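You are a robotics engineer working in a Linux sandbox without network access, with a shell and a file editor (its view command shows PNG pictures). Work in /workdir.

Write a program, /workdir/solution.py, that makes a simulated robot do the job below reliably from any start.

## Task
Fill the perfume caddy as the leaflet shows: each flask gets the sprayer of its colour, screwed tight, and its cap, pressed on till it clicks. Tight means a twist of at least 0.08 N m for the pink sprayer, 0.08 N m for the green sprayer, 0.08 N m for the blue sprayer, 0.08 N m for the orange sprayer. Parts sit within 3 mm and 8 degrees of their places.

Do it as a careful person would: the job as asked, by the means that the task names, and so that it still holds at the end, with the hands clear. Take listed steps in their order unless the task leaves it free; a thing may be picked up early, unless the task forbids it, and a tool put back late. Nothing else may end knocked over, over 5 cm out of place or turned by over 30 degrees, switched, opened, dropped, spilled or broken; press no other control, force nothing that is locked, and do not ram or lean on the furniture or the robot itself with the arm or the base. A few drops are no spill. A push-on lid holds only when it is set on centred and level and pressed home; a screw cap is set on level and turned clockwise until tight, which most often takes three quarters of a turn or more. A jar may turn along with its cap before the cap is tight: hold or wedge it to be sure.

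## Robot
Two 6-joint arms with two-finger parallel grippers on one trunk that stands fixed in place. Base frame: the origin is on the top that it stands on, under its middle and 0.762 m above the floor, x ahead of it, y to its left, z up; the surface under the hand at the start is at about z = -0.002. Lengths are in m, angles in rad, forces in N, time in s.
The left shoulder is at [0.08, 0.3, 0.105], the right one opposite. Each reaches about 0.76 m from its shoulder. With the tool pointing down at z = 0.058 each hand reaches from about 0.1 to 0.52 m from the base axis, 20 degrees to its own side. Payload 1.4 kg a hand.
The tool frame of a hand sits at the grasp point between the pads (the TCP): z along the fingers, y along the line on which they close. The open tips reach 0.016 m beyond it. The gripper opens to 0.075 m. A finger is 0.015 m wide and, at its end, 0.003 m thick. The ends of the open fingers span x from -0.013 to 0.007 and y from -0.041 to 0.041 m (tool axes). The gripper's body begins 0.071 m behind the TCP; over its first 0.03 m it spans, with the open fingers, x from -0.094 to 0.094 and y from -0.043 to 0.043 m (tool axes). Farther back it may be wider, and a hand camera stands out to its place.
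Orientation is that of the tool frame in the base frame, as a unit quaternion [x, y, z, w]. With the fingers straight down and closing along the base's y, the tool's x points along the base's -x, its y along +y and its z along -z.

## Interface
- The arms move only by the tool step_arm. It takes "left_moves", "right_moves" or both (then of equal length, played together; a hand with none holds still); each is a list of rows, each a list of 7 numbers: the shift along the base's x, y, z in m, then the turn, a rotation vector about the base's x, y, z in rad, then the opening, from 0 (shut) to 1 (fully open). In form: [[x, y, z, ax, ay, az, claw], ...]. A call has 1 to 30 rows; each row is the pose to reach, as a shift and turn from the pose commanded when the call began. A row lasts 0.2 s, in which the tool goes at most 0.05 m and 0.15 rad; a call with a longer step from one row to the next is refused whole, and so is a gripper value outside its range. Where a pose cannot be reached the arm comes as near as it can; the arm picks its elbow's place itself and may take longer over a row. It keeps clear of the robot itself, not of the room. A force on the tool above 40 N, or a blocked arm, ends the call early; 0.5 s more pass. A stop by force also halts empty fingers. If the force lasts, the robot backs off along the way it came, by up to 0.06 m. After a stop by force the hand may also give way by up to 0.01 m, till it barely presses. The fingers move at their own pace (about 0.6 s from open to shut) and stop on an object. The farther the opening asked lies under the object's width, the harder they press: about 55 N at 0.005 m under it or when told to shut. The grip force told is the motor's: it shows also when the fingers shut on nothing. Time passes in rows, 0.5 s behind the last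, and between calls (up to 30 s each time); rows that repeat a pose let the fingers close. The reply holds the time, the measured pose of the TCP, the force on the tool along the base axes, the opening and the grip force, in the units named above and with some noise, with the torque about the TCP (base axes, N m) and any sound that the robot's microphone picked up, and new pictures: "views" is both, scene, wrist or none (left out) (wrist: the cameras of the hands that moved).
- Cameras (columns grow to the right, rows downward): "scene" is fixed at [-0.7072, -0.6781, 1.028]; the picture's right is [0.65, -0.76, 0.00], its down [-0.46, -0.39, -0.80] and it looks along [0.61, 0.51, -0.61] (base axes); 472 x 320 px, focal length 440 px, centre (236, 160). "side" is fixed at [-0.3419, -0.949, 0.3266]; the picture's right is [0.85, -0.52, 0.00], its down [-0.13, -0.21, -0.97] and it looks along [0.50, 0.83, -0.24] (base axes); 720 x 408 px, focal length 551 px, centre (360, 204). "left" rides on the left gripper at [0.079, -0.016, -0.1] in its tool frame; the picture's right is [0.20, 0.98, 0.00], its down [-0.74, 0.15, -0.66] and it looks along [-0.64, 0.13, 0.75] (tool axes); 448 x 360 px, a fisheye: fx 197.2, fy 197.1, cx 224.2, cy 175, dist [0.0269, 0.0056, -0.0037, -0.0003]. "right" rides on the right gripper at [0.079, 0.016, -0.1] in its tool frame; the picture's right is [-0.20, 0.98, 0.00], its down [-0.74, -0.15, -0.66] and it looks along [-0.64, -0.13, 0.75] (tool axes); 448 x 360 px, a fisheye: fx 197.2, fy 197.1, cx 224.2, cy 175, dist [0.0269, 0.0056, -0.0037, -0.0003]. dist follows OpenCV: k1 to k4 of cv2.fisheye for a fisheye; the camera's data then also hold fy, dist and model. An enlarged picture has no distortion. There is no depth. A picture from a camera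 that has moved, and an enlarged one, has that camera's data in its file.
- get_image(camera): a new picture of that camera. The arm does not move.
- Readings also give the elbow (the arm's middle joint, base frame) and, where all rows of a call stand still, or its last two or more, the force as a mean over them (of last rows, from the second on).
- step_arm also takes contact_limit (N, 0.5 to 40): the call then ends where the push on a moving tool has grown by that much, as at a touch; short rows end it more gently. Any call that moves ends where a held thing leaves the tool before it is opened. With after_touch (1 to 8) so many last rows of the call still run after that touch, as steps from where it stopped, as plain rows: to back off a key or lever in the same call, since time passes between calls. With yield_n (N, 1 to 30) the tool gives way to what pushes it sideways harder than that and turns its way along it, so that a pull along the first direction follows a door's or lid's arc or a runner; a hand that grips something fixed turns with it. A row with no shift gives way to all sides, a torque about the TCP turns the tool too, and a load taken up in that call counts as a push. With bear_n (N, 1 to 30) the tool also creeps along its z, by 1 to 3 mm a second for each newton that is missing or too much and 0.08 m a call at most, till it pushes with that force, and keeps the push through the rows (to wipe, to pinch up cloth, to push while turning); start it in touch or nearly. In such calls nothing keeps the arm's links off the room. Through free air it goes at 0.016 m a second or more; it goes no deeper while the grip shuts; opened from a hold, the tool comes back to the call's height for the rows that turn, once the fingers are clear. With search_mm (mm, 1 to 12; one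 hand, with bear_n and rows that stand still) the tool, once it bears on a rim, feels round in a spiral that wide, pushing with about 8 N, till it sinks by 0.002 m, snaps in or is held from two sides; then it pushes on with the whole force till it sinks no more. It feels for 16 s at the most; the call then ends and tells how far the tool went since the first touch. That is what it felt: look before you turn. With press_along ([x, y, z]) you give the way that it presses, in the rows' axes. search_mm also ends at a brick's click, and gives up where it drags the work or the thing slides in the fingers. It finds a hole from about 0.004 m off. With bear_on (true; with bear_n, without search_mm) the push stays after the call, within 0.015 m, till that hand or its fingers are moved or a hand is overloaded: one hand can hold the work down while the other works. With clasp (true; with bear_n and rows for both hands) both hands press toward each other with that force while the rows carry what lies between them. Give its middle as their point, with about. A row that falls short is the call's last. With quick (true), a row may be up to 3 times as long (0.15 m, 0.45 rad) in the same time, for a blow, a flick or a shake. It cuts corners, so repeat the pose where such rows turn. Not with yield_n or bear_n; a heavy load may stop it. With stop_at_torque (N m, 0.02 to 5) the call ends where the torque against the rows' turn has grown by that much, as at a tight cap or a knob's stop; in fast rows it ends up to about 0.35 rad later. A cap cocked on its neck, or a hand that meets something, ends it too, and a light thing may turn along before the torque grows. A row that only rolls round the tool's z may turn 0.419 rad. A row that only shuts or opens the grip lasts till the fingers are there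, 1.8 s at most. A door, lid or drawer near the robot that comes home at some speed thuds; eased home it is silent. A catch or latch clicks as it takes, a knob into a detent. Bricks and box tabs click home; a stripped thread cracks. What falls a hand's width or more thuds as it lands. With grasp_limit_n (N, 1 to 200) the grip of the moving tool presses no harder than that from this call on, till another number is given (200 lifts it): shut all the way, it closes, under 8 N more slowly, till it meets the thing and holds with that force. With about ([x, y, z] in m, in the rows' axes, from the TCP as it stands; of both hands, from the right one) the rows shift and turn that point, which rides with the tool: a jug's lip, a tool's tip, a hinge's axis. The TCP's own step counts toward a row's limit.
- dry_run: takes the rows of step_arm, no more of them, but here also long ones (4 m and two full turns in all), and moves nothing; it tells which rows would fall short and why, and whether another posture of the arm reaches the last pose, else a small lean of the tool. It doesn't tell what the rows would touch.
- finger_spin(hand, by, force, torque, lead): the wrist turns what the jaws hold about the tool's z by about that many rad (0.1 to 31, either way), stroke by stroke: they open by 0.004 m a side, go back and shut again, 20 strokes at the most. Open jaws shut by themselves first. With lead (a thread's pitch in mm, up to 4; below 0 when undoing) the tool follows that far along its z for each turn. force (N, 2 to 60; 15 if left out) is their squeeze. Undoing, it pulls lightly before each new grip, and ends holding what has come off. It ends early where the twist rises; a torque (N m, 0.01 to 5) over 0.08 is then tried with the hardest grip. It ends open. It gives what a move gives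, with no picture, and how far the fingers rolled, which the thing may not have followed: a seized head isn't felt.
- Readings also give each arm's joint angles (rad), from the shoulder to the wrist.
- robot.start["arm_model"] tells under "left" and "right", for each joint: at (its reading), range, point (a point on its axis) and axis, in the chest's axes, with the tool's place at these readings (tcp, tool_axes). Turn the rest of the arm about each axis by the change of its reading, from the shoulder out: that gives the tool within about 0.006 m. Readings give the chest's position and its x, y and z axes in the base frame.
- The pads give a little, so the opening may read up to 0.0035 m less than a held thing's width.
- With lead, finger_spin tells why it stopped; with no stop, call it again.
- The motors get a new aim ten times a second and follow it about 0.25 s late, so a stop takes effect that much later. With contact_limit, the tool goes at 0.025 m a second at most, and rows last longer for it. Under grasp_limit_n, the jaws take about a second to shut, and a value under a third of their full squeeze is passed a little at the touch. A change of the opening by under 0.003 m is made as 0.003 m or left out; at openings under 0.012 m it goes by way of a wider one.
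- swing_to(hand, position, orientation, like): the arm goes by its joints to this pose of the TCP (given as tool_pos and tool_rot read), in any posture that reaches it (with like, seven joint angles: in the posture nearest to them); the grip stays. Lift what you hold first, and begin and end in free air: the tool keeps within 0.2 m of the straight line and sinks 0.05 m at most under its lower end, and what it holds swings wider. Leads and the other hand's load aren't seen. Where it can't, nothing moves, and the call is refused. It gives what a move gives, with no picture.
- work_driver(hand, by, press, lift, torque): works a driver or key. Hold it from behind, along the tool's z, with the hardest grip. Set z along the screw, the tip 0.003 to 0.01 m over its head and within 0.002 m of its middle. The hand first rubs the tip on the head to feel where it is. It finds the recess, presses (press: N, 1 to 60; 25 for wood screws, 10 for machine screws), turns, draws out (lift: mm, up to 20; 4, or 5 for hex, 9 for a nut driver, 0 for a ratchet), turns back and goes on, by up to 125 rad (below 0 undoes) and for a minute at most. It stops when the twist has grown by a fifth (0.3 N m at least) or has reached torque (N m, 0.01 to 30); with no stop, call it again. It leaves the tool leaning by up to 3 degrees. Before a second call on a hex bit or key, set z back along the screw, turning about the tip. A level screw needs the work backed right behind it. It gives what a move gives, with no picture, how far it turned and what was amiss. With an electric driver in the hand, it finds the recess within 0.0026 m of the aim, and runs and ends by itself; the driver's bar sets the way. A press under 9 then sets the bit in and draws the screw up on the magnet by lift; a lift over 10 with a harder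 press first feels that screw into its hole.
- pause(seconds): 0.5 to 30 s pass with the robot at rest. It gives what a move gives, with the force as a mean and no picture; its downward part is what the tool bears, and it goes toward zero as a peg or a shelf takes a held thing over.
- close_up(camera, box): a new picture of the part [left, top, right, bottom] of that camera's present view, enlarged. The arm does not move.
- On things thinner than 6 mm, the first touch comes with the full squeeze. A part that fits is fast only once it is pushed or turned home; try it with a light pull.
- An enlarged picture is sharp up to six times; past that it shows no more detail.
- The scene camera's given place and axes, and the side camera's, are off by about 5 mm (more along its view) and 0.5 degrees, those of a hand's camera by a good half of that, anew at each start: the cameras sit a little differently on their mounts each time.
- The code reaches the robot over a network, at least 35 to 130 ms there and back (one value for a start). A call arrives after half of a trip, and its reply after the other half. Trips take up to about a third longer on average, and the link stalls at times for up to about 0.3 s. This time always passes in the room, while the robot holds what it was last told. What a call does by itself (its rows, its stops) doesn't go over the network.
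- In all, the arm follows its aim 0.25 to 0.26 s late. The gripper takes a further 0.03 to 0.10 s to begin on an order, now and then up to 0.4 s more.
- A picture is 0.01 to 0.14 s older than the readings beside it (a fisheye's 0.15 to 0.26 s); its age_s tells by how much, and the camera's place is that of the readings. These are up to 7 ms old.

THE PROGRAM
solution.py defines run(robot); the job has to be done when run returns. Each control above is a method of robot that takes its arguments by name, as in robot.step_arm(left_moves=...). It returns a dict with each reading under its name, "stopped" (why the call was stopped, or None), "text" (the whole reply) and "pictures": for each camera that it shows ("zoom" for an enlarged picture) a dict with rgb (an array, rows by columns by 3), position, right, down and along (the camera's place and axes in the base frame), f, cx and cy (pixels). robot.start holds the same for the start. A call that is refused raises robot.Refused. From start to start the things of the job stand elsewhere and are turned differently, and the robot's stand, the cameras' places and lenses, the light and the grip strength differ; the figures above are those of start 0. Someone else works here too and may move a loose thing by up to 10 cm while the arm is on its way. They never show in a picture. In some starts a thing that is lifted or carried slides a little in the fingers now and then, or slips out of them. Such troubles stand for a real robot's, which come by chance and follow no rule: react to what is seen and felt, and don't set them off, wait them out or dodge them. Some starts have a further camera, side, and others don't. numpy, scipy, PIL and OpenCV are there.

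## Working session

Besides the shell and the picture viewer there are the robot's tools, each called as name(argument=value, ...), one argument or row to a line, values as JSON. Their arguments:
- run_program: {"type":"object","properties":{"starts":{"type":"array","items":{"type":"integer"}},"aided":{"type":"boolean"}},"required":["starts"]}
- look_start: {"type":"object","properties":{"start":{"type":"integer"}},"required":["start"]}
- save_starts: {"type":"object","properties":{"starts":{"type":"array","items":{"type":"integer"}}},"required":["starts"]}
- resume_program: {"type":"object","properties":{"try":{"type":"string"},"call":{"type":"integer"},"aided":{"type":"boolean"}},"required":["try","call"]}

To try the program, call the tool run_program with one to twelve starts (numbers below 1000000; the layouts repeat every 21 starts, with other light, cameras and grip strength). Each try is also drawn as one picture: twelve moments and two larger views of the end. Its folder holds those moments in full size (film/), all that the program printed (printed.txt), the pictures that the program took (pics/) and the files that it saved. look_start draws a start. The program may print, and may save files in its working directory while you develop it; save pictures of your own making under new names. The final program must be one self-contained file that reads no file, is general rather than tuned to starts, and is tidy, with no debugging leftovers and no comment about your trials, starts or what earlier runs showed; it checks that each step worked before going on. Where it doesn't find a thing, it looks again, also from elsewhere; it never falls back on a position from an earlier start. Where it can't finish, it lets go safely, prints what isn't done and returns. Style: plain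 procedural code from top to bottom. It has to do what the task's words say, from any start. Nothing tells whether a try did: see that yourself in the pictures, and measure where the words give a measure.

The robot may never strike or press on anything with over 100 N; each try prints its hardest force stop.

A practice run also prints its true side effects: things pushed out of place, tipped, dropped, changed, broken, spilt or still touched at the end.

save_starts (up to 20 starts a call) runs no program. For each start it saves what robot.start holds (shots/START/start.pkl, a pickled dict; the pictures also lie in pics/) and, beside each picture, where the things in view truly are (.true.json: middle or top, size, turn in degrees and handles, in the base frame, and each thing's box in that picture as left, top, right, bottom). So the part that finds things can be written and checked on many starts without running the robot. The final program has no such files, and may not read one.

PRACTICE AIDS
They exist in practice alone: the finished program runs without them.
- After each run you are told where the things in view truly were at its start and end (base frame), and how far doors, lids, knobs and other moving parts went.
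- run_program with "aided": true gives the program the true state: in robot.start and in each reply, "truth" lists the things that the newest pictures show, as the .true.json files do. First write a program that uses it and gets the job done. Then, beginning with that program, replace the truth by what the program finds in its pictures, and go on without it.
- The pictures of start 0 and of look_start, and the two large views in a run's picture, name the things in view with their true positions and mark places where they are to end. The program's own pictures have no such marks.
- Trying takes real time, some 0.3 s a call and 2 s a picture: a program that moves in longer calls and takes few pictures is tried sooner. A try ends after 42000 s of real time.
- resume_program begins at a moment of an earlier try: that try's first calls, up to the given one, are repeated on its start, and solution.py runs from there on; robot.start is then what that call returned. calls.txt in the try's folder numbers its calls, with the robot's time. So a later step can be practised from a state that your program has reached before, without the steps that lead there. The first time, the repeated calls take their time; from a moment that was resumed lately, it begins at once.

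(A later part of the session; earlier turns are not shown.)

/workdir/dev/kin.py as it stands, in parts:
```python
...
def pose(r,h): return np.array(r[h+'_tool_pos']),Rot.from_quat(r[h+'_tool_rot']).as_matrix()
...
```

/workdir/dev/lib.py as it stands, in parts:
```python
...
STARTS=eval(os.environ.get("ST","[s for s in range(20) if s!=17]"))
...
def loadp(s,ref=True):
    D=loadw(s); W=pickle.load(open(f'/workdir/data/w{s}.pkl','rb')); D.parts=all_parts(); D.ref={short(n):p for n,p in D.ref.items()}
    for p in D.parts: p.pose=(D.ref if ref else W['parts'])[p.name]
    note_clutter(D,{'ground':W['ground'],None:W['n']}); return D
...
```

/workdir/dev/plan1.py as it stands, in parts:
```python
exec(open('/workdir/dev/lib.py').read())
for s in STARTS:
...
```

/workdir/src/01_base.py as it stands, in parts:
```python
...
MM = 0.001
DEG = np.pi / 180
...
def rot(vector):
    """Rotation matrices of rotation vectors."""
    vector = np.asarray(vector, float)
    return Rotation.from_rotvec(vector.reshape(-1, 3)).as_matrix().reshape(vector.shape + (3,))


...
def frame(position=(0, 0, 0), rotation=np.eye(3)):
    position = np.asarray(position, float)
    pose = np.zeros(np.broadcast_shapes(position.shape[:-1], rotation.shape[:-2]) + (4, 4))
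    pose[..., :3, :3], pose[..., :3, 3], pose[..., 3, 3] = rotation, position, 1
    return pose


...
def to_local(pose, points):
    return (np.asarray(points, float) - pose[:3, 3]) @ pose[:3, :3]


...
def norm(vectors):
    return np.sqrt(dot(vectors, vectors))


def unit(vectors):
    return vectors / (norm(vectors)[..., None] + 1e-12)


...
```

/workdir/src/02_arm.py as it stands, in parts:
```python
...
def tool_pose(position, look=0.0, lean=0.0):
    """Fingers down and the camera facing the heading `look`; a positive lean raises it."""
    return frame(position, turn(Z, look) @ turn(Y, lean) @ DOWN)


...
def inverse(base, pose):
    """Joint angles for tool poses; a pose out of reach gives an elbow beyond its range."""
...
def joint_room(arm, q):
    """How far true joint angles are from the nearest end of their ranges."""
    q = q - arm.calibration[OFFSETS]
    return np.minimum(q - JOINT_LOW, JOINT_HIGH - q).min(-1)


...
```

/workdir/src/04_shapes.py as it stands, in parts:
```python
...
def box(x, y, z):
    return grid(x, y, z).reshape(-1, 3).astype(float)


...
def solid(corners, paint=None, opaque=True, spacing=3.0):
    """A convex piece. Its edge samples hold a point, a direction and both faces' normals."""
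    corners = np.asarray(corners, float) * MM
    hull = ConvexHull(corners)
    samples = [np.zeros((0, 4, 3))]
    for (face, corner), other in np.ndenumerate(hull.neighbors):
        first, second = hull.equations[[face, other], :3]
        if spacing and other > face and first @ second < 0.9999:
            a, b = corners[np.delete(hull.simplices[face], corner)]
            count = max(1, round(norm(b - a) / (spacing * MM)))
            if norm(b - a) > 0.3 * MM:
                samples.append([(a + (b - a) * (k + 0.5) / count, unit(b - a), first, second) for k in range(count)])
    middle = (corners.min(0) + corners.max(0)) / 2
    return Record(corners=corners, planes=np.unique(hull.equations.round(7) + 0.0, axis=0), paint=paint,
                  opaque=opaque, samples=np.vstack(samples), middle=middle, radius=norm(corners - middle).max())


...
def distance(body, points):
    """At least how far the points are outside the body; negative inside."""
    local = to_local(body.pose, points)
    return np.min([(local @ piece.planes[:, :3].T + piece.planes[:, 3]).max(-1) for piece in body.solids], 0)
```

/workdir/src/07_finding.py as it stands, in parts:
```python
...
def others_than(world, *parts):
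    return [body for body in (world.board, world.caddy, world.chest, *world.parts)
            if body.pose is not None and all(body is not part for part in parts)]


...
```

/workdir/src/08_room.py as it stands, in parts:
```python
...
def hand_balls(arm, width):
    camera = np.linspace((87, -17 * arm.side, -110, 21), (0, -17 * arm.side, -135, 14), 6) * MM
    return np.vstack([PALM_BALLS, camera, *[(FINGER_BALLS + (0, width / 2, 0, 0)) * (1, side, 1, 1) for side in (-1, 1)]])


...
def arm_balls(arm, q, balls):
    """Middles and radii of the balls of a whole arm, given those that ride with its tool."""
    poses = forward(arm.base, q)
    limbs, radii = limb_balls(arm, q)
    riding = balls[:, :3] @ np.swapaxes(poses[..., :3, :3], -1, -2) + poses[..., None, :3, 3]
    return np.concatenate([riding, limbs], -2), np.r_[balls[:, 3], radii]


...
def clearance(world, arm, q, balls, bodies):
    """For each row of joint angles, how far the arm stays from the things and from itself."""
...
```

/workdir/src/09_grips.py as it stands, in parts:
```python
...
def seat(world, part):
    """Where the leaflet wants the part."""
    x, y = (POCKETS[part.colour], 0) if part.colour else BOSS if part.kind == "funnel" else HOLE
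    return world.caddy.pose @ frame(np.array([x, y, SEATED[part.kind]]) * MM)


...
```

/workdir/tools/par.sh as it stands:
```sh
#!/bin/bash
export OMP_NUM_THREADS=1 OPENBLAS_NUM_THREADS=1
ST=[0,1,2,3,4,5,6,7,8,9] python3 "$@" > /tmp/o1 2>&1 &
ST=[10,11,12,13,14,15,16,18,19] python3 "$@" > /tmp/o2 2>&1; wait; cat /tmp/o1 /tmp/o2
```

```bash
cd /workdir && python3 - <<'E'
s=open('src/04_shapes.py').read()
s=s.replace('''    return Record(corners=corners, planes=np.unique(hull.equations.round(7) + 0.0, axis=0), paint=paint,
                  opaque=opaque, samples=np.vstack(samples), middle=middle, radius=norm(corners - middle).max())''','''    planes, bevels = np.unique(hull.equations.round(7) + 0.0, axis=0), unit(np.delete(box(*[(-1, 0, 1)] * 3), 13, 0))
    return Record(corners=corners, planes=planes, bounds=np.r_[planes, np.c_[bevels, -(corners @ bevels.T).max(0)]],
                  paint=paint, opaque=opaque, samples=np.vstack(samples), middle=middle, radius=norm(corners - middle).max())''')
s=s.replace("(local @ piece.planes[:, :3].T + piece.planes[:, 3]).max(-1) for piece","(local @ piece.bounds[:, :3].T + piece.bounds[:, 3]).max(-1) for piece")
open('src/04_shapes.py','w').write(s)
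E
cat > dev/hard.py <<'E'
exec(open('/workdir/dev/lib.py').read())
HARD=[(0,'green cap'),(0,'blue sprayer'),(1,'orange sprayer'),(1,'dropper'),(3,'orange sprayer'),(7,'orange sprayer'),(8,'dropper'),(8,'green cap'),(10,'blue sprayer'),(11,'pink cap'),(14,'orange sprayer'),(16,'green cap'),(18,'blue sprayer'),(19,'blue sprayer')]
rng=np.random.default_rng(0)
RANGES=dict(cap=[(-5,12,25.1)],dropper=[(-4,4,17),(10,24,13.2)],sprayer=[(-7,7,21.8),(14,21,13),(-53,-15,3.2)])
for s,n in HARD:
    if s not in STARTS: continue
    D=loadp(s)
    for p in D.parts:
        if p.name==n: break
        p.pose=seat(D,p)
    O=others_than(D,p); print(s,n,(to_local(D.board.pose,p.pose[:3,3])*1000).round())
    for h0,h1,w in RANGES[p.kind]:
      for side in (0,25):
        best=(-9,)
        for a in D.arms:
            lo=np.array([h0,-180,-150,7,-side]); hi=np.array([h1,180,150,12,side]); x=rng.uniform(lo,hi,(6000,5)); B=hand_balls(a,(w+4)*MM)
            def P(x): return p.pose@tool_pose(x[:,:1]*MM*Z,x[:,1]*DEG,x[:,2]*DEG)@frame(rotation=rot(x[:,4:]*DEG*np.c_[np.cos(x[:,2]*DEG),0*x[:,0],np.sin(x[:,2]*DEG)]))@frame(-(x[:,3:4]*Z+X)*MM)
            for it in range(7):
                c=clearance(D,a,inverse(a.base,P(x)),B,O); k=np.argsort(-c)[:12]; e=x[k]
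                if c[k[0]]>best[0]: best=(c[k[0]],a,e[0],P(e[:1])[0],B)
                x=np.clip(np.r_[e,np.repeat(e,25,0)+rng.normal(size=(300,5))*[3,8,8,1.5,6]*.75**it],lo-[0,99,0,0,0],hi+[0,99,0,0,0])
        c,a,x,T,B=best; q=inverse(a.base,T); m,r=arm_balls(a,q,B); lim=[]
        for b in O:
            rr=distance(b,m)-r; k=rr.argmin()
            if rr[k]<c+.002: lim.append((b.name,(B[k,:3]*1000).round().astype(int).tolist() if k<len(B) else 'limb%d'%(k-len(B))))
        print('    w%.0f side%d c=%.1f'%(w,side,c*1000),a.name[0],x.round(),'toolz',(T[:3,2]@D.board.pose[:3,:3]).round(1),'jr %.2f'%joint_room(a,q),lim,flush=True)
E
tools/par.sh dev/hard.py | awk '!/c=-([4-9]|[0-9][0-9])/'
```

```text
0 green cap [-390.  141.  -14.]
    w25 side0 c=1.2 l [ 12.  -7. -52.  12.   0.] toolz [ 0.8 -0.1 -0.6] jr 0.02 [('board', [-17, -18, -5])]
    w25 side25 c=12.7 l [ 12. 107. -12.  11.  21.] toolz [ 0.3  0.3 -0.9] jr 0.88 [('board', [2, -19, -18]), ('chest', [-44, 0, -105])]
0 blue sprayer [-70. 110. -17.]
    w22 side25 c=-1.2 l [  -7. -122. -123.   12.   25.] toolz [-0.   0.6 -0.8] jr 0.06 [('board', [-27, 17, -13])]
    w13 side0 c=-2.9 r [  14.  -93. -118.   12.    0.] toolz [-0.2  0.4 -0.9] jr 1.06 [('board', [-24, 14, -23]), ('chest', [-84, -20, -49]), ('green sprayer', [70, 17, -115])]
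    w13 side25 c=-0.8 r [  21.  -89. -127.    8.   24.] toolz [-0.5  0.3 -0.8] jr 1.10 [('board', [-2, -17, -38]), ('chest', 'limb0'), ('blue flask', [87, 17, -110])]
    w3 side0 c=4.5 l [ -52. -109. -103.   12.    0.] toolz [ 0.2  0.4 -0.9] jr 0.59 [('board', [5, 5, 14]), ('caddy', [3, 7, -13])]
    w3 side25 c=5.5 r [ -49. -104. -100.   12.   23.] toolz [ 0.1  0.2 -1. ] jr 0.68 [('board', [5, 5, 14]), ('green sprayer', [0, 35, -77])]
1 orange sprayer [-21. 134. -17.]
    w13 side0 c=-2.4 r [21. 43. 48. 12.  0.] toolz [-0.9  0.1 -0.5] jr 0.53 [('board', [5, -10, 14]), ('caddy', [87, 17, -110]), ('chest', [-84, -20, -49])]
    w13 side25 c=0.8 l [ 15. -48. -64.  12.  25.] toolz [ 0.1  0.6 -0.8] jr 0.33 [('board', [-4, -10, 14]), ('orange flask', [-80, -35, -77])]
    w3 side0 c=-3.2 r [-15.  84.  48.  12.   0.] toolz [-0.5  0.4 -0.7] jr 0.73 [('board', [0, 11, -30]), ('caddy', [87, 17, -110]), ('chest', [-84, -15, -49]), ('orange flask', [87, 17, -110])]
    w3 side25 c=1.0 r [-53. 107.  39.  12. -25.] toolz [-0.6  0.4 -0.7] jr 0.77 [('board', [-5, 15, -49]), ('chest', 'limb0')]
1 dropper [-83. 143.  -2.]
    w17 side0 c=2.3 r [ -2. -18. -48.  11.   0.] toolz [-0.7  0.3 -0.7] jr 0.78 [('board', [-2, 19, -38]), ('caddy', [87, 17, -110]), ('chest', [-84, -22, -49])]
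    w17 side25 c=9.4 r [   4. -126.  -39.   10.  -22.] toolz [ 0.2  0.7 -0.7] jr 0.41 [('board', [-22, -15, -18]), ('chest', [-80, 35, -77])]
    w13 side0 c=8.9 r [  24. -115.  -63.   12.    0.] toolz [ 0.5  0.7 -0.5] jr 0.42 [('board', [87, 17, -110]), ('caddy', [87, 17, -110]), ('chest', [-84, 20, -49])]
    w13 side25 c=13.9 r [  24. -117.  -50.   12.  -25.] toolz [ 0.2  0.8 -0.6] jr 0.56 [('board', [3, -12, -13]), ('chest', [-84, 20, -49]), ('pink cap', [35, 17, -125])]
3 orange sprayer [-22. 141. -17.]
    w22 side25 c=-3.2 r [  -7.  -81. -128.   12.   20.] toolz [-0.6  0.3 -0.7] jr 1.00 [('board', [-18, 19, -23]), ('chest', 'limb0'), ('orange flask', [87, 17, -110]), ('dropper', [-5, -24, -49])]
    w13 side0 c=-3.6 l [  20. -128. -117.   12.    0.] toolz [ 0.3  0.7 -0.7] jr 0.71 [('board', [-2, 17, -38]), ('chest', [-84, -20, -49]), ('blue flask', [87, -17, -110]), ('blue sprayer', [87, -17, -110])]
    w13 side25 c=-3.2 r [  18.  -94. -135.   12.   25.] toolz [-0.5  0.4 -0.7] jr 1.00 [('board', [-2, 17, -38]), ('caddy', [87, 17, -110]), ('chest', [-84, -20, -49])]
    w3 side0 c=4.6 r [ -53.  -86. -109.   12.    0.] toolz [-0.2  0.2 -0.9] jr 0.89 [('board', [-37, 9, -23]), ('chest', 'limb0'), ('orange flask', [87, 17, -110])]
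    w3 side25 c=5.3 r [ -52.  -90. -110.   12.   -9.] toolz [-0.1  0.3 -0.9] jr 0.94 [('board', [5, -5, 14]), ('blue sprayer', [70, 17, -115])]
7 orange sprayer [-62. 125. -17.]
    w13 side25 c=-2.3 l [  21. -111. -139.    7.   25.] toolz [-0.2  0.7 -0.7] jr 0.47 [('board', [5, 10, 14]), ('chest', [-84, -20, -49]), ('blue flask', [87, -17, -110])]
    w3 side0 c=4.1 r [ -53. -110. -112.   12.    0.] toolz [ 0.3  0.4 -0.9] jr 0.73 [('board', [5, 5, 14])]
    w3 side25 c=4.8 r [ -53. -104. -114.   12.   24.] toolz [ 0.   0.4 -0.9] jr 0.87 [('board', [5, 5, 14])]
8 dropper [-65. 143.  -1.]
    w17 side0 c=3.1 r [  4. -63. -55.  12.   0.] toolz [ 0.5  0.6 -0.6] jr 0.50 [('board', [0, 17, -30]), ('chest', [-80, 35, -77])]
    w17 side25 c=7.2 l [  4.  20. -43.   8.  21.] toolz [-0.2  0.7 -0.7] jr 0.27 [('board', [1, -16, -23]), ('chest', [-84, -22, -49]), ('blue flask', [87, -17, -110]), ('orange flask', [87, -17, -110])]
    w13 side0 c=6.5 r [ 24. 116.  27.  12.   0.] toolz [ 0.3  0.3 -0.9] jr 0.42 [('board', [-27, -12, -13]), ('chest', [0, -35, -77])]
    w13 side25 c=12.7 l [ 24. -79. -59.  12. -16.] toolz [ 0.6  0.6 -0.5] jr 0.99 [('board', [-4, -11, 5]), ('chest', [-5, 20, -49])]
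8 green cap [-378.  136.  -14.]
    w25 side0 c=4.6 l [  4. -32.   8.  11.   0.] toolz [ 0.  -0.1 -1. ] jr 0.28 [('board', [5, 16, 14]), ('chest', [0, -17, -135])]
    w25 side25 c=9.6 l [ 12. -53.  -1.  12.  25.] toolz [ 0.4  0.  -0.9] jr 0.50 [('board', [4, 18, -5])]
10 blue sprayer [-93. 157. -23.]
    w22 side0 c=-2.8 l [   7.  -73. -105.   12.    0.] toolz [ 0.2  0.3 -0.9] jr 0.74 [('board', [-5, -24, -49]), ('chest', 'limb0')]
    w22 side25 c=-1.9 l [   7.  -69. -115.   11.   25.] toolz [ 0.3  0.6 -0.8] jr 1.23 [('board', [5, -15, 8]), ('chest', [-84, 24, -49])]
    w13 side0 c=1.3 l [  20.  -73. -112.   12.    0.] toolz [ 0.3  0.3 -0.9] jr 0.90 [('board', [-30, -17, -38]), ('chest', 'limb0')]
    w13 side25 c=1.7 l [  21.  -73. -123.   12.   21.] toolz [ 0.4  0.5 -0.8] jr 1.35 [('board', [-5, -20, -49]), ('chest', [-84, 20, -49])]
    w3 side0 c=-0.2 r [-35. 117. 105.  12.   0.] toolz [ 0.2  0.5 -0.9] jr 0.72 [('board', [-7, 5, 11])]
    w3 side25 c=0.4 r [-34. 128. 107.  12.  11.] toolz [ 0.2  0.6 -0.8] jr 0.89 [('board', [-1, 5, 11])]
11 pink cap [-375.  143.  -14.]
    w25 side0 c=3.3 l [ 10.  12. -57.  12.   0.] toolz [ 0.8 -0.2 -0.6] jr 0.03 [('board', [-20, -18, -9])]
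    w25 side25 c=11.9 l [ 11. 117.  -9.  12.  25.] toolz [ 0.4  0.2 -0.9] jr 0.66 [('board', [2, 19, -18])]
14 orange sprayer [-73. 127. -18.]
    w22 side25 c=-1.4 l [   6.  -96. -126.   12.   24.] toolz [-0.3  0.5 -0.8] jr 0.07 [('board', [-2, -22, -38]), ('chest', [-84, -24, -49])]
    w13 side25 c=2.4 l [  20.  -99. -135.   12.   25.] toolz [-0.4  0.5 -0.8] jr 0.14 [('board', [-22, 15, -30]), ('caddy', [87, -17, -110]), ('chest', [-84, -20, -49])]
    w3 side0 c=4.5 l [ -53. -107. -112.   12.    0.] toolz [ 0.1  0.4 -0.9] jr 0.79 [('board', [5, 5, 14])]
    w3 side25 c=4.8 r [ -53. -103. -115.   12.   13.] toolz [-0.   0.4 -0.9] jr 1.01 [('board', [5, 5, 14])]
16 green cap [-334.  125.  -14.]
    w25 side0 c=4.8 r [  12. -140.  -32.    8.    0.] toolz [-0.4  0.3 -0.8] jr 0.61 [('board', [1, -20, -23]), ('chest', [-78, 0, -100])]
    w25 side25 c=5.1 r [  12. -138.  -30.    7.    2.] toolz [-0.4  0.3 -0.9] jr 0.40 [('board', [0, 22, -30]), ('chest', [-78, 0, -100])]
18 blue sprayer [ -9. 156. -23.]
    w22 side0 c=-3.8 r [  -4.  -47. -110.   12.    0.] toolz [-0.6  0.4 -0.7] jr 0.89 [('board', [5, -15, 5]), ('chest', [-44, 20, -30]), ('blue flask', [87, 17, -110])]
    w22 side25 c=-1.4 r [   3.  -63. -140.   12.  -25.] toolz [ 0.1  0.7 -0.7] jr 0.74 [('board', [5, -15, 5]), ('chest', [-84, 24, -49])]
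    w13 side0 c=-3.4 r [  14.  -38. -119.   12.    0.] toolz [-0.6  0.6 -0.5] jr 0.73 [('chest', [-27, 12, -13]), ('blue flask', [87, 17, -110])]
    w13 side25 c=-0.3 r [  14.  -58. -141.   12.  -22.] toolz [-0.   0.7 -0.7] jr 0.69 [('chest', [-4, 10, 14])]
    w3 side0 c=-1.9 r [ -53.  -74. -109.   12.    0.] toolz [-0.2  0.3 -0.9] jr 0.94 [('board', [5, -5, 14]), ('chest', 'limb0')]
    w3 side25 c=-1.8 r [ -53.  -63. -111.   12.  -25.] toolz [-0.2  0.3 -0.9] jr 0.86 [('board', [5, -5, 14]), ('chest', 'limb0'), ('green sprayer', [87, 17, -110])]
19 blue sprayer [-85. 133. -17.]
    w22 side0 c=-3.9 r [ 7. 91. 64. 12.  0.] toolz [-0.3  0.3 -0.9] jr 1.10 [('board', [-22, 17, -18]), ('chest', [-84, -24, -49]), ('blue flask', [87, 17, -110])]
    w22 side25 c=1.3 r [  7.  83.  52.  12. -10.] toolz [-0.6  0.3 -0.8] jr 0.90 [('board', [-27, 17, -13]), ('chest', 'limb0')]
    w13 side0 c=-2.2 r [14. 91. 68. 10.  0.] toolz [-0.3  0.3 -0.9] jr 1.01 [('board', [0, -15, -30]), ('chest', 'limb0')]
    w13 side25 c=0.0 r [ 16.  90.  60.  11. -22.] toolz [-0.5  0.2 -0.9] jr 1.04 [('board', [-2, 17, -38]), ('chest', 'limb0')]
    w3 side0 c=-2.4 r [-18.  86.  49.  12.   0.] toolz [-0.5  0.4 -0.8] jr 0.90 [('caddy', [87, 17, -110]), ('chest', [-84, -15, -49]), ('blue flask', [87, 17, -110])]
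    w3 side25 c=-0.9 l [-23. -76. -92.  12.  25.] toolz [ 0.2  0.2 -1. ] jr 0.57 [('board', [-20, -12, -38]), ('chest', 'limb0')]
```

```bash
cd /workdir && ls -la . src dev tools && wc -l src/*.py
```

```text
.:
total 68
drwxr-xr-x 11 agent agent  4096 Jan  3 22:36 .
drwxr-xr-x 22 root  root   4096 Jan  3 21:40 ..
drwxr-xr-x  2 agent agent  4096 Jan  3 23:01 data
drwxr-xr-x  2 agent agent  4096 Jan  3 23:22 dev
drwxr-xr-x  3 agent agent  4096 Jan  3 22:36 old
drwxr-xr-x  2 agent agent  4096 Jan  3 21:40 pics
drwxr-xr-x 32 agent agent  4096 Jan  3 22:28 runs
drwxr-xr-x 21 agent agent  4096 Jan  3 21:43 shots
-rw-r--r--  1 agent agent 15875 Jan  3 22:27 solution.py
drwxr-xr-x  2 agent agent  4096 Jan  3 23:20 src
drwxr-xr-x  3 agent agent  4096 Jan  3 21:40 start0
drwxr-xr-x  2 agent agent  4096 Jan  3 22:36 tools

dev:
total 112
drwxr-xr-x  2 agent agent 4096 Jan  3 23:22 .
drwxr-xr-x 11 agent agent 4096 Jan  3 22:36 ..
-rw-r--r--  1 agent agent 3009 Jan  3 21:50 ba_off.py
-rw-r--r--  1 agent agent 3454 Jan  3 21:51 ba_off2.py
-rw-r--r--  1 agent agent 2923 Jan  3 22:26 cal1.py
-rw-r--r--  1 agent agent 4831 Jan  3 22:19 cal2.py
-rw-r--r--  1 agent agent 3208 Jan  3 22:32 cal3.py
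-rw-r--r--  1 agent agent 1244 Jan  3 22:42 cal4.py
-rw-r--r--  1 agent agent  967 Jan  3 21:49 cam.py
-rw-r--r--  1 agent agent 2240 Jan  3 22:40 colstats.py
-rw-r--r--  1 agent agent 1393 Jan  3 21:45 exp1.py
-rw-r--r--  1 agent agent 1401 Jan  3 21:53 exp2.py
-rw-r--r--  1 agent agent 1023 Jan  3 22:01 exp3.py
-rw-r--r--  1 agent agent  879 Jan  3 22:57 find1.py
-rw-r--r--  1 agent agent 2572 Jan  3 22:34 fit3.py
-rw-r--r--  1 agent agent 2581 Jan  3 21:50 fit_off.py
-rw-r--r--  1 agent agent 2546 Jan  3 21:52 fit_off2.py
-rw-r--r--  1 agent agent 1776 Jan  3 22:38 fitparts.py
-rw-r--r--  1 agent agent 1874 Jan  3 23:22 hard.py
-rw-r--r--  1 agent agent 1830 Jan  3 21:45 kin.py
-rw-r--r--  1 agent agent 7314 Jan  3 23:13 lib.py
-rw-r--r--  1 agent agent  967 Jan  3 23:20 plan1.py
-rw-r--r--  1 agent agent  460 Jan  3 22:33 rigdims.py
-rw-r--r--  1 agent agent 2515 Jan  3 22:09 survey_collect.py
-rw-r--r--  1 agent agent 3184 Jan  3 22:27 survey_collect2.py
-rw-r--r--  1 agent agent 1255 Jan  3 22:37 tomo.py

src:
total 80
drwxr-xr-x  2 agent agent  4096 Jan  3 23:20 .
drwxr-xr-x 11 agent agent  4096 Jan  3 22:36 ..
-rw-r--r--  1 agent agent  2712 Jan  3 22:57 01_base.py
-rw-r--r--  1 agent agent  8327 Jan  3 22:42 02_arm.py
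-rw-r--r--  1 agent agent  3620 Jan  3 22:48 03_camera.py
-rw-r--r--  1 agent agent  9230 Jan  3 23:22 04_shapes.py
-rw-r--r--  1 agent agent  4604 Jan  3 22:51 05_edges.py
-rw-r--r--  1 agent agent  8074 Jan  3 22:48 06_calibration.py
-rw-r--r--  1 agent agent 12167 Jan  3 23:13 07_finding.py
-rw-r--r--  1 agent agent  4605 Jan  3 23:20 08_room.py
-rw-r--r--  1 agent agent  3919 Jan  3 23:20 09_grips.py

tools:
total 16
drwxr-xr-x  2 agent agent 4096 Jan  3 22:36 .
drwxr-xr-x 11 agent agent 4096 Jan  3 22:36 ..
-rw-r--r--  1 agent agent  846 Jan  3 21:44 mont.py
-rwxr-xr-x  1 agent agent  202 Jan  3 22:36 par.sh
   98 src/01_base.py
  175 src/02_arm.py
   82 src/03_camera.py
  188 src/04_shapes.py
   88 src/05_edges.py
  152 src/06_calibration.py
  219 src/07_finding.py
   87 src/08_room.py
   71 src/09_grips.py
 1160 total
```

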